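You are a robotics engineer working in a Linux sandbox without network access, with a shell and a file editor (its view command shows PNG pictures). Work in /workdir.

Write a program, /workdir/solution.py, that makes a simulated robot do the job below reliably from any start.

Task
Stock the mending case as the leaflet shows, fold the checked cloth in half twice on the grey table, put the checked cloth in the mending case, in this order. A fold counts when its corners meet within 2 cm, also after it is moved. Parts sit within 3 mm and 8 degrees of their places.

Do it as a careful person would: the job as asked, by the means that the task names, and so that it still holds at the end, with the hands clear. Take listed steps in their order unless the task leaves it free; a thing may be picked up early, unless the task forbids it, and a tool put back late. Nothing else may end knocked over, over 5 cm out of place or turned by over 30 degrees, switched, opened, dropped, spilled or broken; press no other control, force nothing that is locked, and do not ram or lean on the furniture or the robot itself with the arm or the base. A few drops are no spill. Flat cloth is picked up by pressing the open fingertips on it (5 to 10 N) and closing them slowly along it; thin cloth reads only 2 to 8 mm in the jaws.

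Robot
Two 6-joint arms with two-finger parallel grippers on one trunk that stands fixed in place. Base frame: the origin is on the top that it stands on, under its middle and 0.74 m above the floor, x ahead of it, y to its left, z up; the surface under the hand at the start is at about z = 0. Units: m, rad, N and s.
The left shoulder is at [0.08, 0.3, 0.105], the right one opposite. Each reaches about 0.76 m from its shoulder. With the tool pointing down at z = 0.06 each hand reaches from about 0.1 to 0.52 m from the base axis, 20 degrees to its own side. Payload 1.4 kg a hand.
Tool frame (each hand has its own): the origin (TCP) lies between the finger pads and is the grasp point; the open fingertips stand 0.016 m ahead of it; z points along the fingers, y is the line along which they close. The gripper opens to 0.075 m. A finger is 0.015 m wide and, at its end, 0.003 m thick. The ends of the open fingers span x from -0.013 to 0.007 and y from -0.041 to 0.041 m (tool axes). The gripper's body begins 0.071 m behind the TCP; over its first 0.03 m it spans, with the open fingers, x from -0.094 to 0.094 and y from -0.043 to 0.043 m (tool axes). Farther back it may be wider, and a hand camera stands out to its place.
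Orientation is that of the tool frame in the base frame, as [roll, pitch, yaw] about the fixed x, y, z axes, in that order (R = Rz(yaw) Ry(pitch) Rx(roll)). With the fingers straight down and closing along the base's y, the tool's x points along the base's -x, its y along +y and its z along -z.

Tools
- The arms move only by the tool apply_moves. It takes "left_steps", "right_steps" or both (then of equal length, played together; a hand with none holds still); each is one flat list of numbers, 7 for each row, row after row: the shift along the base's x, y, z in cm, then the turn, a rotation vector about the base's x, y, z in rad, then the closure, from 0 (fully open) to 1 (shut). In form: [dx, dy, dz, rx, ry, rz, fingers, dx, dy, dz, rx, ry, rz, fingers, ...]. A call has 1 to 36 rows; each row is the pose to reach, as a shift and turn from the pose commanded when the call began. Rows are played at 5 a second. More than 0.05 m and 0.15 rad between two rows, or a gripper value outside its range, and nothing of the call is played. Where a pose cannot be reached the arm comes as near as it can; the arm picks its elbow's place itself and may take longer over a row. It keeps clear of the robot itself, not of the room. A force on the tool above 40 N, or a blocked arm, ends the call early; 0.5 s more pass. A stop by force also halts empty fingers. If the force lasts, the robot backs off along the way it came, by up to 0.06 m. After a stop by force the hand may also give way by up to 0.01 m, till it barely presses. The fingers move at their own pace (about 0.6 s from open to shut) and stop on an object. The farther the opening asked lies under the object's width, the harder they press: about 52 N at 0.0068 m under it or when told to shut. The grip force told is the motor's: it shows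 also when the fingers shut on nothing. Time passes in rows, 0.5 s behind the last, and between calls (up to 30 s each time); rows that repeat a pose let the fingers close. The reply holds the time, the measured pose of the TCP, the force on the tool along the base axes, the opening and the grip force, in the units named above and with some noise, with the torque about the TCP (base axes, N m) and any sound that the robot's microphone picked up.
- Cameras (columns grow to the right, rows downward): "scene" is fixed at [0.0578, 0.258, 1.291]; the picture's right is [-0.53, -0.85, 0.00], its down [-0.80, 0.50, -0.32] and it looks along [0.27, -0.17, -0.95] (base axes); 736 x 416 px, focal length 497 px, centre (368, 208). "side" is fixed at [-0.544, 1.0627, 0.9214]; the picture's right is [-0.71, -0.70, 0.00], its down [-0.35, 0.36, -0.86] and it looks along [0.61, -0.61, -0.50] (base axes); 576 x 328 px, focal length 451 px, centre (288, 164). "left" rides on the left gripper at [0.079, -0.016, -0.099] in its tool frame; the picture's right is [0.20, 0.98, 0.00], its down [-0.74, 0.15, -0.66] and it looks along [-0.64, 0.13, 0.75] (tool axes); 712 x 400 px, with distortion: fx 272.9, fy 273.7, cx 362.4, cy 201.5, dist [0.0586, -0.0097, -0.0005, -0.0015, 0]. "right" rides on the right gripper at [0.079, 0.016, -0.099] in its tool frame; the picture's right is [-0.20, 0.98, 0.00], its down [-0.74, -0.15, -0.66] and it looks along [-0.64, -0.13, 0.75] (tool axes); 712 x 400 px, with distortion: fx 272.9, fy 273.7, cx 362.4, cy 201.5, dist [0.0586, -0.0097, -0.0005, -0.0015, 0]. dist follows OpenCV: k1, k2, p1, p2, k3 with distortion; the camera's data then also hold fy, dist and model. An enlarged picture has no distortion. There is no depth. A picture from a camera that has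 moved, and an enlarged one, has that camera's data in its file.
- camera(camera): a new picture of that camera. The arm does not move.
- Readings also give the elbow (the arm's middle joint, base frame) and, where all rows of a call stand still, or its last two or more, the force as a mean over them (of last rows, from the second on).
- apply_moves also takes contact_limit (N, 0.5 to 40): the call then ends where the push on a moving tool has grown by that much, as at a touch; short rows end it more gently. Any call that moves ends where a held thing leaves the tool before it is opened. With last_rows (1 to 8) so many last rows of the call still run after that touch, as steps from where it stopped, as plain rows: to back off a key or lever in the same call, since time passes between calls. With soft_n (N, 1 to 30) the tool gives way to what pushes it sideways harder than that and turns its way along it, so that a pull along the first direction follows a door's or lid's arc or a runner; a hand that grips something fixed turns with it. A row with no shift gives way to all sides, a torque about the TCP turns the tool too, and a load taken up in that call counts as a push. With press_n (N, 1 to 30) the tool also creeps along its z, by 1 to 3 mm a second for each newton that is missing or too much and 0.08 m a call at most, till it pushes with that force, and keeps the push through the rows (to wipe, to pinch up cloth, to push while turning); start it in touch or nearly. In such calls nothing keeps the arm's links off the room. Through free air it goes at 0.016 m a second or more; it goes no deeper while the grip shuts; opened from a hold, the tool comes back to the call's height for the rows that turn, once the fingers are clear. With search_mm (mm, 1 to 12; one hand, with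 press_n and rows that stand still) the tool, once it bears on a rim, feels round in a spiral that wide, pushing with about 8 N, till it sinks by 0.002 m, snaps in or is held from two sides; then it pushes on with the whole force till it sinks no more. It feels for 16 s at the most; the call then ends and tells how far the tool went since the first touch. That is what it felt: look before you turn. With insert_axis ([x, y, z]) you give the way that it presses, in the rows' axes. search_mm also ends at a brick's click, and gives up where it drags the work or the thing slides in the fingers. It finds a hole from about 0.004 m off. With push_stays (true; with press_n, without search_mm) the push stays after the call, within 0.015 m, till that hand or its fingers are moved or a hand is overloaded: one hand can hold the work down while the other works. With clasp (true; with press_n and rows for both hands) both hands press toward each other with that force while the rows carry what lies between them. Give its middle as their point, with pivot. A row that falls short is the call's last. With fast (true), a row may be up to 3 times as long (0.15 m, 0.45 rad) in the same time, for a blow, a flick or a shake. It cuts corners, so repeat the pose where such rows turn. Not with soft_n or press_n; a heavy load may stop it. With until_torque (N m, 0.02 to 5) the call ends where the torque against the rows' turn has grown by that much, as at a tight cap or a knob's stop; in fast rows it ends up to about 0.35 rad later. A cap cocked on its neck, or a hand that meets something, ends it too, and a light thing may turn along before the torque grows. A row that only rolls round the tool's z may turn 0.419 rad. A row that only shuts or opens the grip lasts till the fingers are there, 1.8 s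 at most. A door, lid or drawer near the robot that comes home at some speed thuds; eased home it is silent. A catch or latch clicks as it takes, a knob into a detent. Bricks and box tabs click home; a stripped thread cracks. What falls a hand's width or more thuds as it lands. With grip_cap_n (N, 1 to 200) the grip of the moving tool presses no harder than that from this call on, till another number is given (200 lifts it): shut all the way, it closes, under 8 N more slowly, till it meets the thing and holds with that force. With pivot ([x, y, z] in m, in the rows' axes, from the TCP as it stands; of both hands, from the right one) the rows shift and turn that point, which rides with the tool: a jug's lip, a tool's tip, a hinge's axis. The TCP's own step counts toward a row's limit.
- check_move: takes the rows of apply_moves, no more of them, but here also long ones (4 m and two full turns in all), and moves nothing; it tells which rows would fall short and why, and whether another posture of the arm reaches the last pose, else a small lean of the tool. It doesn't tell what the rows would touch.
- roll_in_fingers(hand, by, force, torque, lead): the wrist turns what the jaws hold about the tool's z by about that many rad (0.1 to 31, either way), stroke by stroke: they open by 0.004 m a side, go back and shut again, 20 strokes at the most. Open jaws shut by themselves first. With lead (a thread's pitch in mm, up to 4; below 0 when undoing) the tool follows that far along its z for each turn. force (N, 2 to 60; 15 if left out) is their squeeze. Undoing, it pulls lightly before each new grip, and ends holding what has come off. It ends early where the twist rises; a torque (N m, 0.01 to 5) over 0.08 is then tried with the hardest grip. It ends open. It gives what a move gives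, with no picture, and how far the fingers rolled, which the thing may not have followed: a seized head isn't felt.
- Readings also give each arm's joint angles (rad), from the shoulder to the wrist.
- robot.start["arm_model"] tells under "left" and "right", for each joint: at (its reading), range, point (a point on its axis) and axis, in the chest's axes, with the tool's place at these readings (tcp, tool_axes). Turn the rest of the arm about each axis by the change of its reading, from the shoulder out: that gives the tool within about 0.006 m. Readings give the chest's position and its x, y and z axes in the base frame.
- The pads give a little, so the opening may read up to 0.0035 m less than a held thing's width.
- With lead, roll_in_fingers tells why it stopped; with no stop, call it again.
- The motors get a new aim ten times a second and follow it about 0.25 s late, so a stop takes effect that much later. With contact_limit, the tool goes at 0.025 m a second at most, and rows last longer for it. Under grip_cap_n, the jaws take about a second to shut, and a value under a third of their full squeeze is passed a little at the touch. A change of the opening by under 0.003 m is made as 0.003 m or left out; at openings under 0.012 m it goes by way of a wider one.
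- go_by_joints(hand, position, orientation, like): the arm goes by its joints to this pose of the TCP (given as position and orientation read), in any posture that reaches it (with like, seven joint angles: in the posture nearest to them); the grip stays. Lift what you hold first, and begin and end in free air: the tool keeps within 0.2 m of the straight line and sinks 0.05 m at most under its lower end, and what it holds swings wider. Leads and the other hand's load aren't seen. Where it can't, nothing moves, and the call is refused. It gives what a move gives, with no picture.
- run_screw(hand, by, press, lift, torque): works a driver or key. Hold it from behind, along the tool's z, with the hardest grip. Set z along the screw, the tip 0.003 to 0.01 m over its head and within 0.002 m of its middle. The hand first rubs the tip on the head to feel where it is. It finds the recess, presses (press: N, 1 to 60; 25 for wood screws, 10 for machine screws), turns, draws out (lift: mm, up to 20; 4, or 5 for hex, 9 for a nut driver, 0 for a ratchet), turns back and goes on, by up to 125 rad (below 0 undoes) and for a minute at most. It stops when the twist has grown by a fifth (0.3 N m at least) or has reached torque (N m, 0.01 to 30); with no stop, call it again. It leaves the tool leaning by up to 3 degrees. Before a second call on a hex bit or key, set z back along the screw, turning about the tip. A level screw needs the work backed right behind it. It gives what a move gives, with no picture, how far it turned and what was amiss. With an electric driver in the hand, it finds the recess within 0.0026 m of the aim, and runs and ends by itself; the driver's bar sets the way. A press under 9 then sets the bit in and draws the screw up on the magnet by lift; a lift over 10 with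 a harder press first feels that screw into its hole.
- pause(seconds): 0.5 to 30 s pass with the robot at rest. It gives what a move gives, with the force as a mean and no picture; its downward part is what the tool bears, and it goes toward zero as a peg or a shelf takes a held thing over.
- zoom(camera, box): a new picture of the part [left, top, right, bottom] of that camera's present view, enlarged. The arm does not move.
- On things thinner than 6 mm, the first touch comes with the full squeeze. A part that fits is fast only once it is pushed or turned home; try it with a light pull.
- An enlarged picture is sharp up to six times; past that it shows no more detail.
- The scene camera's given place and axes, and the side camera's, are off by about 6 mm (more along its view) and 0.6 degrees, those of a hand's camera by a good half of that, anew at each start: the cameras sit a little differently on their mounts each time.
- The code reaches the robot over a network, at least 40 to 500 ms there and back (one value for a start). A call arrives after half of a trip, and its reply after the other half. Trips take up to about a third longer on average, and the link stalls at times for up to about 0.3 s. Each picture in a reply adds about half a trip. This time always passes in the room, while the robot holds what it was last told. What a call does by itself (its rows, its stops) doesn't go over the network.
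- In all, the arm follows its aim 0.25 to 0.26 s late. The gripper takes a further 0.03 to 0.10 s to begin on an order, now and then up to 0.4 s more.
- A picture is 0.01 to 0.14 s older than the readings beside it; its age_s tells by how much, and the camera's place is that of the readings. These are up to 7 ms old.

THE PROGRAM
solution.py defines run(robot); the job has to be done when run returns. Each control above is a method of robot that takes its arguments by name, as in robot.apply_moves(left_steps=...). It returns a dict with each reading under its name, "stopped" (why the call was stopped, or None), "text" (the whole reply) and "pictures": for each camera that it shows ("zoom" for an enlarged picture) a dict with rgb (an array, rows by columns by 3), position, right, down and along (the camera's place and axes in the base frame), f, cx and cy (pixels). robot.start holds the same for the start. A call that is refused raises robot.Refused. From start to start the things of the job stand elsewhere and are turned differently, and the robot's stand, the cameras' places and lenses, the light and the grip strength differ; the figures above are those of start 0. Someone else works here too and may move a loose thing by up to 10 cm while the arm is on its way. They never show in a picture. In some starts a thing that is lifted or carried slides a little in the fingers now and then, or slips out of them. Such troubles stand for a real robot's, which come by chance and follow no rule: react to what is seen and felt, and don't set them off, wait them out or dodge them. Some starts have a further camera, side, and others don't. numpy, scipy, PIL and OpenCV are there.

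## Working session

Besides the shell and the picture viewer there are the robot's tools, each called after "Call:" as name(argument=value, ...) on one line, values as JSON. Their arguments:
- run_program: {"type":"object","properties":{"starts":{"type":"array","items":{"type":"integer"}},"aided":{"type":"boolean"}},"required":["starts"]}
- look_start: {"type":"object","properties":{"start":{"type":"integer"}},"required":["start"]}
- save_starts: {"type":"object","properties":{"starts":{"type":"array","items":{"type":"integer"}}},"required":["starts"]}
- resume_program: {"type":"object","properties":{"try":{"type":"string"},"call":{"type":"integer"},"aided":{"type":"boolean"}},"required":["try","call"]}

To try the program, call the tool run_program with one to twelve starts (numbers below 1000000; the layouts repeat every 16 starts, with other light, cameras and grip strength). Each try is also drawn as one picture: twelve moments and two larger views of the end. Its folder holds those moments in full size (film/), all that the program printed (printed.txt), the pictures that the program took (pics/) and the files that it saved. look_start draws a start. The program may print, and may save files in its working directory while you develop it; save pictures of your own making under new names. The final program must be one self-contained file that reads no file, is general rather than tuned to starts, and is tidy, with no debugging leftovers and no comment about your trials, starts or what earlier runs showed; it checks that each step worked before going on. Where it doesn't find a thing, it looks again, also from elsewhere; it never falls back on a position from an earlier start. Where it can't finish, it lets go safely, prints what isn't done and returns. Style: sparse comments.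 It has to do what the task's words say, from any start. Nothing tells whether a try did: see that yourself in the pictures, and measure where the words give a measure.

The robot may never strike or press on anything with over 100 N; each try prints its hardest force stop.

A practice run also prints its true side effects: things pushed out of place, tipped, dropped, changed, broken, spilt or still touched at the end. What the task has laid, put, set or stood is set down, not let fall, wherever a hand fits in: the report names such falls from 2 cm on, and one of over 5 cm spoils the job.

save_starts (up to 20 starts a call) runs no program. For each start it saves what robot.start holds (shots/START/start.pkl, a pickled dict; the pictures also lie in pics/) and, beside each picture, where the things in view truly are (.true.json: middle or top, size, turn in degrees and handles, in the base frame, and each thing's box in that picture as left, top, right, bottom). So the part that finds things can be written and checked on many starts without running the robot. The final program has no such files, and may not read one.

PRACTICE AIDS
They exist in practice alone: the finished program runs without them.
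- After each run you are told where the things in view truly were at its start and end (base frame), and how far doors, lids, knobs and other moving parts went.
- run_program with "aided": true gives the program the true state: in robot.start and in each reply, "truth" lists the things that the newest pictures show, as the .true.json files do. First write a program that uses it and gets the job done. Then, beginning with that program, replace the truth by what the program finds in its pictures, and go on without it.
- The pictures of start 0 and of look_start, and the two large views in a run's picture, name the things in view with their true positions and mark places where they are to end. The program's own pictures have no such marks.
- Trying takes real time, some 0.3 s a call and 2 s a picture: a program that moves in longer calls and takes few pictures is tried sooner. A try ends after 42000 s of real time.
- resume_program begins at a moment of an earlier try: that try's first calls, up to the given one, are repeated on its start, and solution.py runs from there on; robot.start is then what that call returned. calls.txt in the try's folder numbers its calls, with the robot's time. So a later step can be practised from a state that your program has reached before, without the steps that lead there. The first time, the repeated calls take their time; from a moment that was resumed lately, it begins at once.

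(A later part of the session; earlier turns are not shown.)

```bash
cd /workdir && ls && wc -l src/*.py && cat src/7_cloth.py
```

```text
build.py
bx.py
cl.py
devlib.py
dims.py
ed.py
lg
lp.py
mont.py
old
pics
rigs
runs
shots
sm.py
solution.py
src
start0
sv.py
t1.py
t10.py
t11.py
t12.py
t13.py
t14.py
t15.py
t16.py
t17.py
t18.py
t19.py
t2.py
t20.py
t21.py
t22.py
t23.py
t24.py
t25.py
t26.py
t27.py
t28.py
t29.py
t3.py
t30.py
t31.py
t4.py
t5.py
t6.py
t7.py
t8.py
t9.py
tt.py
v
x
  199 src/1_geometry.py
  295 src/2_vision.py
  130 src/3_room.py
  195 src/4_parts.py
  443 src/5_robot.py
  327 src/6_stock.py
  257 src/7_cloth.py
   54 src/dev_hooks.py
 1900 total


# -------------------------------------------------------- seeing the cloth

LAYER = .00105


def cloth_evidence(views, points):
    """Above zero where the views show blue at the points, below zero where they show none."""
    pixels = [view.project(points + 2 * LAYER * Z) for view in views]
    return sum((lookup(view.blueness, spots) - .2) * view.shows(spots) / view.eye[2] for view, spots in zip(views, pixels))


class Sheet:
    """The rectangle round the cloth, and the share of it that the cloth fills."""

    def __init__(self, frame, size, filled=1.):
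        self.frame, self.size, self.filled = frame, np.array(size), filled
    def __repr__(self): return f'sheet {np.round(place(self.frame)[:2] * 1000)} {heading(self.frame[:3, 0]):.2f} {np.round(self.size * 1000)} {self.filled:.2f}'  #D

    def points(self, spare=0.):
        return apply(self.frame, grid(*[np.linspace(-half, half, 12) for half in self.size / 2 + spare], [0]))

    def edges(self):
        """For each edge: a frame in its middle with x inward, and the cloth's length and width from there."""
        return [(self.frame @ pose(0 * Z, rot(i * PI / 2 * Z)) @ pose(-self.size[i % 2] / 2 * X), *np.roll(self.size, i))
                for i in range(4)]


def find_sheet(views, room):
    step = .0015
    along_x, along_y = span(TABLE_HALF[0], step), span(TABLE_HALF[1], step)
    points = apply(room.table, grid(along_x, along_y, [0])).reshape(len(along_x), -1, 3)
    blue = (cloth_evidence(views, points) > 0).astype(np.uint8)
    blue[blue > 0] = body_distance(points[blue > 0] + .01 * Z) > .01
    blue = cv2.morphologyEx(blue, cv2.MORPH_OPEN, np.ones((3, 3)))
    blue = cv2.morphologyEx(blue, cv2.MORPH_CLOSE, cv2.getStructuringElement(cv2.MORPH_ELLIPSE, (31, 31)))
    _, labels, stats, _ = cv2.connectedComponentsWithStats(blue)
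    areas = np.r_[0, stats[1:, cv2.CC_STAT_AREA]] * step ** 2
    if areas.max() < .004:
        return None
    middle, size, degrees = cv2.minAreaRect(points[labels == areas.argmax(), :2].astype(np.float32))
    return Sheet(planar(np.array([*middle, np.radians(degrees)])), size, areas.max() / np.prod(size))


def edge_offset(views, edge, reach=.025):
    """How far inward from this frame the cloth begins; None if it doesn't begin near."""
    across, along = span(reach + .008, .0005), span(.021, .001)
    profile = cloth_evidence(views, apply(edge, grid(across, along, [0]))).reshape(len(across), -1).sum(1)
    offset = across[np.cumsum(profile).argmin()]
    return offset if abs(offset) < reach and profile[across > offset].sum() > 0 else None


def fit_end(views, edge, width, depth, reach=.06):
    """The frame of the cloth's end near this edge, from no more than depth of it; None if it isn't there."""
    step, count = .001, 800
    local = grid(np.arange(-reach, depth, .0015), span(width / 2 + reach, .0015), [0])
    evidence = cloth_evidence(views, apply(edge, local))
    fits = []
    for turn in span(.35, .014):
        cells = np.floor((local @ rot(turn * Z))[:, :2] / step + count / 2).astype(int)
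        sums = np.bincount(cells @ [count, 1], evidence, count ** 2).reshape(count, count)
        sums = sums[::-1].cumsum(0)[::-1].cumsum(1)
        inside = sums[:, round(width / step):] - sums[:, :-round(width / step)]
        x, y = (np.array(np.unravel_index(inside.argmax(), inside.shape)) - count / 2) * step
        fits.append((inside.max(), edge @ pose(0 * Z, rot(turn * Z)) @ pose([x, y + step + width / 2, 0])))
    merit, found = max(fits, key=lambda fit: fit[0])
    dev('end fit', merit / max(evidence.clip(0).sum(), 1), (evidence > 0).sum(), level=2)  #D
    return found if (evidence > 0).sum() > 300 and merit > .6 * evidence.clip(0).sum() else None


# ----------------------------------------------------------------- folding

GATHER = {1: .03, 2: .032, 4: .03}
PRESS = 9
STRIP_PLACE = .31
TUNE = dict(tilt=0., height=.01, short=0., spread=.002, apex=.165)  #D


class Folder:
    """Folds the cloth and lays it in the case."""

    def __init__(self, rig):
        self.rig, self.room, self.sheet = rig, rig.room, None
        self.failures = 0

    def survey(self):
        """See all of the cloth, with a hand camera too where the scene camera's sight is blocked."""
        rig = self.rig
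        area = self.sheet.points(.04) if self.sheet else self.room.free_spots(.05)
        views = []
        for attempt in range(5):
            if attempt < 2:
                for arm in rig.arms:
                    arm.stand_aside(area)
                views = [rig.look(area + .3 * (area - area.mean(0)))]
            else:
                views.append(self.look_closer(area[cloth_evidence(views, area) == 0] if self.sheet else area))
            self.sheet = find_sheet(views, self.room)
            area = self.sheet.points(.015) if self.sheet else self.room.free_spots(.05)
            if self.sheet and (cloth_evidence(views, area) == 0).mean() <= .02 * attempt:
                dev_cloth(self.sheet)  #D
                return self.sheet
        raise Trouble('the cloth was not found')

    def look_closer(self, points):
        arm = self.rig.left if points[:, 1].mean() > 0 else self.rig.right
        tools = arm.viewpoints(points.mean(0), (.26, .42), 800, .03)
        tools = tools[tools[:, 2, 3] > .11]
        arm.go_to_any(tools[np.argsort(.01 * arm.effort(tools) - arm.sees(tools, points).mean(1))])
        return arm.look()

    def pinch_pose(self, arm, spot, facing):
        """The most upright tool pose that closes along the spot's x, and its cost."""
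        leans = span(.7, .1)
        tools = at_tip(place(spot), hand_down(heading(spot[:3, 0]) + facing * PI / 2 + 0 * leans, leans))
        room = np.min([arm.clearance(each, .04, alone=True)
                       for each in (shifted(tools, .01 * Z), backed(tools, .04))], 0)
        strain = np.maximum(-.62 - np.nan_to_num(backward(arm.root, tools)[:, 2]), 0)
        costs = abs(leans) + 10 * strain + 60 * np.maximum(.012 - room, 0) + 50 * ((room < .002) | ~arm.reaches(tools, .06))
        return tools[costs.argmin()], costs.min()

    def plan_fold(self, edge, length, offsets, outlook):
        """Cost, pinches and far edge of the best fold in which the hands hold the edge at these offsets."""
        plans = []
        starts = {(arm, facing): self.pinch_pose(arm, edge @ pose([.015, y, 0]), facing)
                  for arm, y in offsets.items() for facing in (1, -1)}
        for drag in np.arange(0, .17, .02):
            far = edge @ pose((length - drag) * X)
            ends = {(arm, facing): self.pinch_pose(arm, far @ pose([-.02, offsets[arm], 0]), facing)
                    for arm, facing in starts if starts[arm, facing][1] < 50}
            prospect = 2 * drag + outlook(far @ pose(-length / 2 * X))
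            for keys in product(*[[key for key in ends if key[0] is arm] for arm in offsets]):
                cost = prospect + sum(starts[key][1] + ends[key][1] for key in keys)
                if len(keys) == 2:
                    joints = [backward(key[0].root, np.array([starts[key][0], ends[key][0]])) for key in keys]
                    between = np.nan_to_num(keys[0][0].apart(*joints)).min()
                    cost += 20 * max(.03 - between, 0) + 50 * (between < .005)
                plans.append((cost, {key[0]: (starts[key][0], ends[key][0]) for key in keys}, far))
        return min(plans, key=lambda plan: plan[0], default=(np.inf, {}, edge))

    def pinch(self, tools, edge, width, layers):
        """Gather the edge between one fingertip on the cloth and one beside it.

        Returns how far along the edge from its middle each hand holds it.
        """
        rig, inward = self.rig, edge[:3, 0]
        gather = GATHER[layers] + .003 * min(self.failures, 3)
        opening = gather + .002 + .003 * layers
        for arm, tool in tools.items():
            arm.set_opening(opening)
            arm.travel(backed(tool, .04))
        views = {arm: arm.look() for arm in tools}
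        edge = fit_end([*views.values(), rig.look(self.sheet.points(.04))], edge, width, .07)
        for arm, tool in tools.items():
            offset = edge_offset([views[arm]], pose(tip(tool) - .015 * inward, rot(heading(inward) * Z)))
            dev('edge offset', offset)  #D
            if offset is None or edge is None:
                raise Trouble('the cloth has been moved')
            tools[arm] = swung(shifted(tool, (offset - .015 + gather - opening / 2) * inward),
                               (.01 + .02 * layers) * np.cross(inward, Z))
            arm.settle(shifted(tools[arm], (.004 + .003 * layers) * Z))
        rig.play({arm: ([arm.pressing(tool, PRESS * share) for share in (0, .3, .6, 1, 1)], None)
                  for arm, tool in tools.items()})
        openings = np.r_[np.linspace(opening, .012, 10)[1:], np.zeros(8)]
        for _ in range(4):
            shifts = np.outer(opening - np.maximum(openings, .012), inward) / 2
            try:
                rig.play({arm: ([arm.pressing(shifted(tool, shift), PRESS) for shift in shifts], openings)
                          for arm, tool in tools.items()}, grip_cap_n=200)
                break
            except Stopped as stop:
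                # A ridge of cloth that gives way between the fingers is reported as a lost hold.
                if 'left the tool' not in str(stop):
                    raise
                openings = openings[openings < max(arm.gap for arm in tools)]
        rig.play({arm: ([shifted(tool, shifts[-1] + height * (Z + .4 * inward)) for height in (0, .008, .016, .024, .024)], 0)
                  for arm, tool in tools.items()})
        dev('GAP', *[arm.gap * 1000 for arm in tools])  #D
        if min(arm.gap for arm in tools) < (2.8 if layers == 2 else 1.3) * LAYER:
            raise Trouble('the fingers did not catch the cloth')
        return {arm: apply(inverse(edge), tip(tool))[1] for arm, tool in tools.items()}, gather

    def let_go(self, arms, onward):
        """Open with the rear finger at rest, then stroke the pinched hem open with it."""
        openings = np.linspace(0, .03, 6)[1:]
        self.rig.play({arm: (shifted(arm.goal, np.outer(openings / 2, onward)), openings) for arm in arms})
        self.rig.carry({arm: [shifted(arm.goal, .025 * onward + height * Z) for height in (.012, .06)] for arm in arms}, .008)

    def fold(self, layers, choices, outlook):
        rig = self.rig
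        plans = [(*self.plan_fold(edge, length, offsets, outlook), edge, length, width, extra)
                 for edge, length, width, offsets, extra in choices]
        cost, hands, far, edge, length, width, _ = min(plans, key=lambda plan: plan[0] + plan[-1])
        dev('PLAN', cost, *[f'{arm.side[0]} {np.round(tip(np.array(tools))[:, :2], 2).tolist()}' for arm, tools in hands.items()])  #D
        if cost > 50:
            raise Trouble('the cloth is out of reach')
        offsets, gather = self.pinch({arm: start for arm, (start, _) in hands.items()}, edge, width, layers)

        def above(far, back, height, share):
            """The hands over the cloth, short of its far edge and partly turned to their last poses."""
            return {arm: at_tip(apply(far, [-back, offsets[arm] * (1 + TUNE['spread'] / .125), height]),
                                far @ inverse(edge) @ nudged(start, np.r_[0 * Z, share * rotvec(end @ inverse(start))]))
                    for arm, (start, end) in hands.items()}

        def go(*stops):
            rig.carry({arm: [stop[arm] for stop in stops] for arm in hands})

        go(above(far, .65 * length, .5 * length, .1), above(far, .45 * length, .39 * length, .4), above(far, .1, .08, .8))
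        views = [arm.look() for arm in hands] + [rig.look(self.sheet.points(.04))]
        turned = pose(0 * Z, rot(PI * Z))
        seen = fit_end(views, far @ turned, width, .065)
        if seen is None:
            raise Trouble('the far edge of the cloth is not seen')
        dev('far edge', place(inverse(far) @ seen) * 1000, heading((inverse(far) @ seen @ turned)[:3, 0]), apply(seen, [[0, width / 2, 0], [0, -width / 2, 0]]).ravel() * 1000); dev_cloth('near')  #D
        far = seen @ turned
        last = above(far, gather + TUNE['short'], TUNE['height'] + .002 * layers, 1)
        last = {arm: swung(tool, TUNE['tilt'] * far[:3, 1]) for arm, tool in last.items()}  #D
        go(above(far, gather + .02, .035, 1), last)
        [arm.look() for arm in hands]; dev_cloth('down'); dev('tips', *[tip(arm.tool) * 1000 for arm in hands])  #D
        self.let_go(hands, far[:3, 0])
        self.sheet = Sheet(far @ pose(-length / 4 * X), [length / 2, width])

    def first_fold(self):
        """Both hands bring the near edge to the far one or the far to the near."""
        choices = []
        for edge, length, width in self.sheet.edges():
            for inset in (.03, .04, .06, .08) if abs(edge[0, 0]) > .6 else ():
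                leftward = np.sign(edge[1, 1]) * (width / 2 - inset)
                offsets = {self.rig.left: leftward, self.rig.right: -np.sign(leftward) * (width / 2 - min(inset, .04))}
                choices.append((edge, length, width, offsets, 10 * abs(inset - .04)))
        self.fold(1, choices, lambda crease: 30 * abs(apply(crease, .085 * X)[0] - STRIP_PLACE))

    def second_fold(self):
        """One hand folds the strip away from the case, so that the closed edge faces the case."""
        tray = apply(self.room.case, TRAY_MIDDLE)
        edge, length, width = min(self.sheet.edges(), key=lambda each: norm(place(each[0]) - tray) - 5 * each[1])
        self.fold(2, [(edge, length, width, {arm: 0}, 0) for arm in self.rig.arms],
                  lambda crease: min(5, *(self.pinch_pose(self.rig.right, crease @ pose(.025 * X), facing)[1]
                                          for facing in (1, -1))))

    def stow(self):
        """Draw the folded cloth over the case's side wall by its closed edge."""
        rig, arm = self.rig, self.rig.right
        tray = self.room.case @ pose(TRAY_MIDDLE, rot(PI / 2 * Z))
        edge, length, width = max(self.sheet.edges(), key=lambda each: each[0][:3, 0] @ tray[:3, 0])
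        goal = tray @ pose([GATHER[4] - length / 2, 0, .015])
        (start, _), (end, _) = min(([self.pinch_pose(arm, spot, facing) for spot in (edge @ pose(.015 * X), goal)]
                                    for facing in (1, -1)), key=lambda pair: pair[0][1] + pair[1][1])
        offsets, _ = self.pinch({arm: start}, edge, width, 4)
        end = shifted(end, offsets[arm] * tray[:3, 1])
        way = [shifted(end, back * tray[:3, 0] + height * Z) for back, height in ((.2, .09), (.13, .08), (.025, .035), (0, 0))]
        rig.carry({arm: [shifted(arm.goal, .03 * (Z - edge[:3, 0])), *way]})
        arm.look(); dev_cloth('laid')  #D
        arm.set_opening(.035, 5)
        rig.carry({arm: [shifted(arm.goal, .06 * Z)]})
        self.sheet = Sheet(tray, [length, width])
```

```bash
cd /workdir && cat x/c4.py && cat t31.py && cat bx.py && cat build.py && cat src/dev_hooks.py
```

```text
V={13:{},29:dict(tilt=.4),45:dict(height=.02),61:dict(spread=.005),77:dict(tilt=.6,height=.006),93:dict(height=.005)}
def run(robot):
  try:
    n,rig=ready(robot); TUNE.update(V.get(n,{})); f=Folder(rig)
    f.survey(); f.first_fold(); f.survey(); save_state(f,rig,'fold1'); f.second_fold(); f.survey(); save_state(f,rig,'fold2'); f.stow(); f.survey()
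  except Exception: dev('CRASH',traceback.format_exc()[-700:])
from devlib import *
def dev_cloth(*a): pass
class Done(Exception): pass
for n in (0,1,2,3,5,9,12,14):
  st=state(f'014_start{n}/state_stocked.pkl'); rig=st.rig
  for i in [k for k in range(16) if abs(truecase(k)[1,3]-truecase(n)[1,3])<.06 and abs(truecase(k)[0,3]-truecase(n)[0,3])<.01 and (k==n or (n in(0,1,2) and k not in(3,5,9,12,14)))]:
    c=[t for t in truth(i) if t['name']=='checked cloth'][0]; C=np.array(c['corners']); lf=[t for t in truth(i) if 'leaflet' in t['name']][0]
    rig.room.case=truecase(i); rig.room.leaflet=pose([lf['centre'][0]-.06,lf['centre'][1],0])
    f=Folder(rig); f.sheet=Sheet(pose(flat(C.mean(0)),rot(heading(C[1]-C[0])*Z)),[.335,.335])
    last={}
    orig=f.plan_fold
    def pf(*a):
        r=orig(*a); last.setdefault('p',[]).append(r); return r
    f.plan_fold=pf
    def pinch(tools,edge,width,layers):
        p=[p for p in last.pop('p') if p[1] and all(np.allclose(p[1].get(a,[np.eye(4)])[0],t) for a,t in tools.items())][0] if layers<4 else None
        if p: f.sheet=Sheet(p[2]@pose(-.083*X),[.16,width]); print('   leans',[np.round(np.arcsin(np.array(t)[:,2,0]),1).tolist() for t in p[1].values()],'drag',np.round(.335-norm(place(p[2])-place(edge)),2))
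        else: print('   stow',[ (tip(t).round(2),np.round(np.arcsin(t[2,0]),1)) for t in tools.values()])
        raise Done
    f.pinch=pinch; print('layout',i); t0=time.time()
    for s in (f.first_fold,f.second_fold,f.stow):
        with suppress(Done): s()
print(time.time()-t0)
"""bx.py main.py... : build with start ids and saved calibrations"""
import sys,glob,pickle,subprocess,base64,zlib
ids={}
for f in glob.glob('shots/*/start.pkl'):
    p=pickle.load(open(f,'rb'))['pictures']['scene']; ids[round(p['f']+1000*p['position'][0]+777*p['position'][2],2)]=int(f.split('/')[1])
rigs={int(f.split('/')[1][:-4]):base64.b64encode(zlib.compress(open(f,'rb').read())) for f in glob.glob('rigs/*.pkl')}
open('x/_ids.py','w').write(f'''import base64,zlib
IDS={ids!r}
RIGS={rigs!r}
def start_id(robot):
    p=robot.start['pictures']['scene']; return IDS.get(round(p['f']+1000*p['position'][0]+777*p['position'][2],2))
def ready(robot):
    n=start_id(robot)
    if n in RIGS:
        rig=load_state(zlib.decompress(base64.b64decode(RIGS[n]))); rig.robot=robot; rig.reading=robot.start
        for a in rig.arms: a.take_reading(); a.aim=a.read_pose; a.opening=OPEN; a.retake_aim()
    else:
        rig=Rig(robot); learn_room(rig); save_state(rig,rig,'rig')
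    return n,rig
''')
subprocess.run(['python3','build.py','x/_ids.py']+sys.argv[1:])
"""build.py final | build.py [main.py [state.pkl]]"""
import glob,sys,re,base64,zlib
src=''.join(open(f).read() for f in sorted(glob.glob('/workdir/src/[0-9]*.py')))
if sys.argv[1:]==['final']:
    src=''.join(l for l in src.splitlines(True) if not l.rstrip().endswith('#D'))
else:
    src+=open('/workdir/src/dev_hooks.py').read()
    for f in sys.argv[1:]:
        if f.endswith('.pkl'): src+=f"\nimport base64,zlib\nSTATE=zlib.decompress(base64.b64decode({base64.b64encode(zlib.compress(open(f,'rb').read()))!r}))\n"
        else: src+='\n'+open(f).read()
compile(src,'solution.py','exec')
open('/workdir/solution.py','w').write(src); print(src.count('\n'),'lines')


import pickle, time, sys, traceback
np.set_printoptions(precision=4, suppress=True, linewidth=250)
D = dict(n=0, clock=0, truth=[], log=None, views=None, nv=0, all={})
def dev(*a, level=1):
    if D['log'] is None: D['log'] = open('log.txt', 'w')
    def f(x):
        if isinstance(x, (np.ndarray, float, np.floating)): return np.round(np.asarray(x, float), 1 if np.nanmax(np.abs(x), initial=0) > 3.2 else 4)
        return x
    if level <= 2: print(f"{D['n']} {D['clock']:.0f}s", ' ' * (level - 1) * 3, *map(f, a), file=D['log'], flush=True)
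def keep(view, camera):
    if D['views'] is None: D['views'] = open('views.pkl', 'wb')
    rig = camera.rig; arm = getattr(rig, camera.name) if camera.name != 'scene' else None
    who = [f.name for f in traceback.extract_stack()[-7:-2] if f.name not in ('look', 'take')]
    view.number = D['nv']; D['nv'] += 1
    pickle.dump(dict(n=D['n'], camera=camera.name, focal=view.focal, centre=view.centre, frame=view.frame, cast=view.cast, screens=view.screens, truth=D['truth'], who=who,
                     case=rig.room.case, table=rig.room.table, leaflet=rig.room.leaflet, tool=arm and arm.tool, mount=arm and arm.mount, gap=arm and arm.gap, read=arm and arm.read_joints(),
                     held=arm and arm.held and (arm.held.name, arm.held.foot, arm.held.axis), parts=[(p.name, p.foot, p.axis, p.known) for p in rig.room.parts]), D['views']); D['views'].flush()
    dev('view', view.number, camera.name, who[-1], level=2)
def note_call(rig, control, arguments, reply):
    D['n'] += 1; D['clock'] = reply.get('clock', D['clock'])
    if control in ('zoom', 'camera'): D['truth'] = reply.get('truth', [])
    if control == 'apply_moves':
        extra = [l for l in reply['text'].split('\n') if not l.startswith(('left_', 'right_', 'clock', 'chest', 'truth')) and 'joints allow' not in l]
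        opts = {k: v for k, v in arguments.items() if 'steps' not in k}
        for h in ('left', 'right'):
            if h + '_steps' in arguments:
                dev('move', h[0], len(arguments[h + '_steps']) // 7, opts or '', place(getattr(rig, h).tool) * 1000, 'F', reply[h + '_contact_force'], 'gap', reply[h + '_finger_gap'], reply[h + '_finger_force'], *extra, level=1 if extra and not opts else 2)
def save_state(obj, rig, tag):
    robot, rig.robot = rig.robot, None
    def plain(o, memo={}):
        return o
    class P(pickle.Pickler):
        def persistent_id(self, o):
            return o.__name__ if isinstance(o, type) and globals().get(o.__name__) is o and o.__module__ == Rig.__module__ else None
    with open(f'state_{tag}.pkl', 'wb') as f: P(f).dump(obj)
    rig.robot = robot; dev('STATE', tag)
def load_state(data):
    import io
    class U(pickle.Unpickler):
        def persistent_load(self, name): return globals()[name]
    return U(io.BytesIO(data)).load()
def resume(robot):
    st = load_state(STATE); rig = getattr(st, 'rig', st); rig.robot = robot; rig.call('pause', seconds=.5)
    for a in rig.arms:
        a.opening = a.gap if a.read('finger_force') < 3 else 0
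        if norm(place(a.aim) - place(a.read_pose)) > .012: a.retake_aim()
    return st, rig
def dev_cloth(tag):
    for c in D['truth']:
        if c['name'] == 'checked cloth':
            C = np.array(c['own_corners']) * 1000; d = np.sort(norm(C[:, None] - C)[np.triu_indices(4, 1)])
            dev('cloth', tag, str(np.round(C).astype(int).tolist()).replace(' ', ''), np.round(d[d < 120]).astype(int), c['top_z'], c['lies_open'])
```

```bash
cd /workdir && cat src/1_geometry.py src/3_room.py
```

```text
"""Stock the mending case, fold the checked cloth twice and lay it in the case."""
from contextlib import suppress
from functools import cached_property
from itertools import product

import cv2
import numpy as np
from scipy.optimize import least_squares, linear_sum_assignment
from scipy.spatial.transform import Rotation, Slerp

PI = np.pi
X, Y, Z = np.eye(3)


class Trouble(Exception):
    """A step did not work."""


class Stopped(Trouble):
    """The robot broke off a move."""


# ---------------------------------------------------------------- geometry

def norm(v):
    return np.linalg.norm(v, axis=-1)


def unit(v):
    return v / np.maximum(norm(v), 1e-9)[..., None]


def rot(vector):
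    return Rotation.from_rotvec(vector).as_matrix()


def rotvec(matrix):
    return Rotation.from_matrix(matrix[..., :3, :3]).as_rotvec()


def pose(position, matrix=np.eye(3)):
    position = np.asarray(position, float)
    frame = np.zeros(np.broadcast_shapes(position.shape[:-1], matrix.shape[:-2]) + (4, 4))
    frame[..., :3, :3], frame[..., :3, 3], frame[..., 3, 3] = matrix[..., :3, :3], position, 1
    return frame


def place(frame):
    return frame[..., :3, 3]


def apply(frame, points):
    points = np.asarray(points, float)
    if frame.ndim == 2:
        return points @ frame[:3, :3].T + place(frame)
    return points @ frame[:, :3, :3].swapaxes(1, 2) + place(frame)[:, None]


def inverse(frame):
    return np.linalg.inv(frame)


def shifted(frame, by):
    return pose(by) @ frame


def backed(tools, distance):
    return tools @ pose(-distance * Z)


def nudged(frame, change):
    return pose(place(frame) + change[:3], rot(change[3:6]) @ frame[:3, :3])


def flat(v):
    return v * [1, 1, 0]


def heading(v):
    return np.arctan2(v[..., 1], v[..., 0])


def grid(*axes):
    return np.stack(np.meshgrid(*axes, indexing='ij'), -1).reshape(-1, len(axes)).astype(float)


def span(reach, step):
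    return np.arange(-round(reach / step), round(reach / step) + 1) * step


def line(start, end, step=.02, turn=.1, rows=1):
    """Poses on the straight way from start (left out) to end."""
    change = np.r_[place(end) - place(start), rotvec(end @ inverse(start))]
    rows = int(np.ceil(max(norm(change[:3]) / step, norm(change[3:]) / turn, rows)))
    return [nudged(start, change * (i + 1) / rows) for i in range(rows)]


# -------------------------------------------------------------- kinematics

ROOTS = {'left': pose([.06, .3, .105]), 'right': pose([.06, -.3, .105])}
DOWN = np.diag([-1., 1., -1.])
WRIST = np.array([-.044, 0, -.1663])
CAMERA = pose([.078, .017, -.0997], rot([-.5154, -.632, 1.6906]))
TIP = .016
OPEN = .075
LOWER = np.array([-2.583, -1.536, -1.536, -3.107, -1.536, -2.059])
UPPER = np.array([2.583, 2.059, 1.483, -.035, 1.536, 2.059])


def hand_down(yaw, lean=0.):
    """Fingers down, camera looking along yaw; a positive lean points them ahead."""
    return rot(np.multiply.outer(yaw, Z)) @ rot(-np.multiply.outer(lean, Y)) @ DOWN


def tip(tools):
    return place(tools) + TIP * tools[..., :3, 2]


def at_tip(points, matrices):
    return backed(pose(points, matrices), TIP)


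def swung(tool, turns):
    """The tool turned about its fingertips."""
    return at_tip(tip(tool), rot(turns) @ tool[:3, :3])


def links(root, joints):
    """Frames of upper arm, forearm, wrist and tool for rows of joint angles."""
    def turn(i, axis):
        return rot(np.multiply.outer(joints[..., i], axis))
    upper = root @ pose(0 * Z, turn(0, Z)) @ pose([.02, 0, 0], turn(1, Y))
    fore = upper @ pose([0, 0, .264], turn(2, Y))
    wrist = fore @ pose([.245, 0, .06], turn(3, Y))
    tool = wrist @ pose([0, 0, -.074], turn(4, -X) @ turn(5, -Z) @ DOWN) @ pose(-WRIST)
    return upper, fore, wrist, tool


def forward(root, joints):
    return links(root, joints)[3]


def backward(root, tool):
    """Joint angles for tool poses; NaN where the arm is too short."""
    tool = inverse(root) @ tool
    wrist = place(tool) + tool[..., :3, :3] @ WRIST
    swing = heading(wrist)
    rest = rot(-np.multiply.outer(swing, Z)) @ tool[..., :3, :3] @ DOWN
    pitch = np.arctan2(rest[..., 0, 2], rest[..., 2, 2])
    bend = np.arcsin(np.clip(rest[..., 1, 2], -1, 1))
    roll = -np.arctan2(rest[..., 1, 0], rest[..., 1, 1])
    out = norm(flat(wrist)) - .02 + .074 * np.sin(pitch)
    up = wrist[..., 2] + .074 * np.cos(pitch)
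    fore = np.hypot(.245, .06)
    cosine = (out ** 2 + up ** 2 - .264 ** 2 - fore ** 2) / (2 * .264 * fore)
    fold = np.where(abs(cosine) < 1, np.arccos(np.clip(cosine, -1, 1)), np.nan)
    shoulder = np.arctan2(out, up) - np.arctan2(fore * np.sin(fold), .264 + fore * np.cos(fold))
    elbow = fold - np.arctan2(.245, .06)
    return np.stack([swing, shoulder, elbow, pitch - shoulder - elbow, bend, roll], -1)


def sag(joints):
    """How far the joints give under the arm's weight, unseen by the motors."""
    upper, fore, hand = np.cumsum(joints[..., 1:4], -1).T
    wrist = -1.42 * np.sin(hand)
    elbow = wrist + 1.28 * np.sin(fore) + 4.38 * np.cos(fore)
    return np.array([elbow + 7.44 * np.sin(upper), elbow, wrist]).T * [.0008, .0008, .009] @ np.eye(6)[1:4]


def in_range(joints, margin=.015):
    bent = joints[..., 2] > -1.15 + 2 * margin
    return ((joints > LOWER + margin) & (joints < UPPER - margin)).all(-1) & bent


def finger_thickness(z):
    return np.interp(z, [-.055, -.014, TIP], [.028, .007, .003])


FINGER = np.array([[.007, -.066], [.007, TIP], [-.005, TIP], [-.049, -.027], [-.097, -.049],
                   [-.097, -.066]])


def finger_balls(gap):
    """Balls (x, y, z, radius) along the rims of both fingers, in the tool frame."""
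    rim = np.vstack([np.linspace(a, b, int(norm(b - a) / .007) + 1, endpoint=False)
                     for a, b in zip(FINGER[:-1], FINGER[1:])])
    inset = np.c_[np.clip(rim[:, 0], -.094, .0055), np.minimum(rim[:, 1], TIP - .0015)]
    return np.array([[x, side * (gap / 2 + y), z, .0015] for x, z in inset for side in (1, -1)
                     for y in (.0015, finger_thickness(z) - .0015)])


HAND_BALLS = np.vstack([
    grid(np.linspace(-.083, -.005, 4), np.linspace(-.038, .038, 4), [-.079], [.015]),
    grid([-.044], [0], [-.11, -.14, -.166], [.036]),
    grid(np.linspace(0, .065, 6), [.013], [-.112], [.008]),
    [[.091, .019, -.111, .019]]])
LINK_BALLS = (grid([0], [0], np.linspace(0, .264, 9), [.042]),
              np.linspace([0, 0, .03, .05], [.245, 0, .06, .04], 7),
              np.array([[.045, 0, -.074, .042], [.07, 0, -.074, .032], [.035, 0, -.03, .035]]))


# --------------------------------------------------------------- obstacles

def box_distance(points, low, high):
    beyond = np.maximum(np.subtract(low, points), points - high)
    return norm(np.maximum(beyond, 0)) + np.minimum(beyond.max(-1), 0)


def rod_distance(points, foot, axis, radius, length):
    along = (points - foot) @ axis
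    aside = np.sqrt(np.maximum(((points - foot) ** 2).sum(-1) - along ** 2, 0)) - radius
    beyond = np.maximum(-along, along - length)
    return (np.hypot(np.maximum(aside, 0), np.maximum(beyond, 0))
            + np.minimum(np.maximum(aside, beyond), 0))


def body_distance(points):
    """Distance to the robot's fixed parts."""
    near = [rod_distance(points, np.array([-.015, 0, 0]), Z, .05, .1),
            rod_distance(points, np.array([-.015, 0, .05]), unit(Z - .15 * X), .04, .9)]
    near += [box_distance(points - flat(place(root)), [-.036, -.1, 0], [.036, .1, .075]) for root in ROOTS.values()]
    return np.min(near, 0)


def self_clearance(side, joints, balls):
    """Room between a hand and the robot's body, its own shoulder and its upper arm."""
    frames = links(ROOTS[side], joints)
    shoulder = ROOTS[side] @ pose(0 * Z, rot(np.outer(joints[:, 0], Z)))
    points = [apply(frame, balls[:, :3]) for frame in
              (frames[3], inverse(shoulder) @ frames[3], inverse(frames[0]) @ frames[3])]
    near = [body_distance(points[0]),
            box_distance(points[1], [-.04, -.03, -.03], [.06, .03, .027]),
            box_distance(points[2], [-.044, -.026, -.03], [.044, .026, .264])]
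    return (np.min(near, 0) - balls[:, 3]).min(-1)


def case_distance(points):
    """Distance to the case, for points in its frame."""
    mirrored = np.stack([points[..., 0], abs(points[..., 1]), points[..., 2]], -1)
    boxes = [([CASE_FRONT, -1, 0], [TRAY_FRONT, CASE_SIDE, BOARD]),
             ([TRAY_FRONT, -1, 0], [CASE_BACK, CASE_SIDE, TRAY_FLOOR]),
             ([TRAY_FRONT, -1, 0], [TRAY_FRONT + WALL, CASE_SIDE, WALL_TOP]),
             ([CASE_BACK - WALL, -1, 0], [CASE_BACK, CASE_SIDE, WALL_TOP]),
             ([TRAY_FRONT, CASE_SIDE - WALL, 0], [CASE_BACK, CASE_SIDE, WALL_TOP])]
    radii = {'needle tube': .0115, 'thimble': .007, **dict.fromkeys(THREADS, .003)}
    return np.min([box_distance(mirrored, *box) for box in boxes]
                  + [rod_distance(points, flat(np.array(SEATS[name][:3])), Z, radius, SEATS[name][2])
                     for name, radius in radii.items()], 0)


TABLE_HALF = np.array([.4, .6, 0])
LEAFLET = np.array([[0, .21, 0], [0, -.21, 0], [.098, -.21, .285], [.098, .21, .285]])


def best_fitting(merit, *stages):
    """Grid search for x, y and yaw, each stage round the best of the one before."""
    best = np.zeros(3)
    for axes in stages:
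        states = best + grid(*axes)
        merits = np.concatenate([merit(planar(some)) for some in np.array_split(states, 20)])
        best = states[merits.argmax()]
    return planar(best), merits.max()


def find_table(view):
    points, tangents = border(rectangle(-TABLE_HALF[0], TABLE_HALF[0], TABLE_HALF[1], 0), 50)

    def merit(frames):
        agreement, shown = alignment(view, apply(frames, points), tangents)
        return (agreement * shown).mean(1)
    return best_fitting(merit, (np.arange(.15, .4, .005), span(.26, .005), [0]),
                        (span(.006, .002), span(.006, .002), span(.015, .005)))


def find_leaflet(view):
    points, tangents = border(LEAFLET, 14)
    inward = unit(np.cross(np.cross(tangents, LEAFLET.mean(0) - points), tangents))
    light = np.log(view.soft.mean(2) + 10)
    drawings = grid([.3], np.linspace(-.17, .17, 9), np.linspace(.04, .2, 5))
    drawings[:, 0] = drawings[:, 2] * LEAFLET[2, 0] / LEAFLET[2, 2]

    def merit(frames):
        inner, outer = (view.project(apply(frames, points + k * inward)) for k in (.004, -.008))
        step = np.clip((lookup(light, inner) - lookup(light, outer)) / .2, -1, 1)
        drawn = lookup(view.colour('wood') * view.free, view.project(apply(frames, drawings))).mean(1)
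        return (step * view.shows(outer)).mean(1) + np.minimum(drawn, .25)
    return best_fitting(merit, (np.arange(.4, .7, .007), span(.6, .012), span(.3, .04)),
                        (span(.008, .002), span(.012, .002), span(.04, .01)))


class Room:
    """What stands where, as far as it has been seen."""

    def __init__(self):
        self.table = self.leaflet = self.case = None
        self.parts = []

    def on_table(self, points, margin=0.):
        return (abs(apply(inverse(self.table), points)) < TABLE_HALF - margin)[..., :2].all(-1)

    def far_distance(self, points):
        """Distance to the leaflet and to the walls that may stand behind and beside the table."""
        local = apply(inverse(self.table), points)
        walls = np.minimum(TABLE_HALF[0] - local[..., 0], TABLE_HALF[1] + .04 - abs(local[..., 1]))
        if self.leaflet is None:
            return walls
        local = apply(inverse(self.leaflet), points)
        slope = unit(LEAFLET[2] - LEAFLET[1])
        local[..., 0] = local[..., 0] * slope[2] - local[..., 2] * slope[0]
        return np.minimum(walls, box_distance(local, [0, -.21, -1], [.15, .21, .29]))

    def distance(self, points, without=None):
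        near = self.far_distance(points)
        low = points[..., 2] < .12
        things = [part.distance(points[low]) for part in self.parts if part is not without]
        if self.case is not None:
            things.append(case_distance(apply(inverse(self.case), points[low])))
        near[low] = np.min([near[low]] + things, 0)
        return near

    def in_sight(self, part, eyes):
        """From which places nothing stands before the part."""
        rays = part.middle + unit(eyes - part.middle)[:, None] * np.arange(.02, .16, .01)[:, None]
        return np.minimum(self.distance(rays, part), body_distance(rays)).min(1) > .008

    def free_spots(self, step):
        spots = apply(self.table, grid(span(TABLE_HALF[0], step), span(TABLE_HALF[1], step), [0]))
        near = [self.far_distance(spots), body_distance(spots), case_distance(apply(inverse(self.case), spots))]
        return spots[np.min(near, 0) > .002]
```

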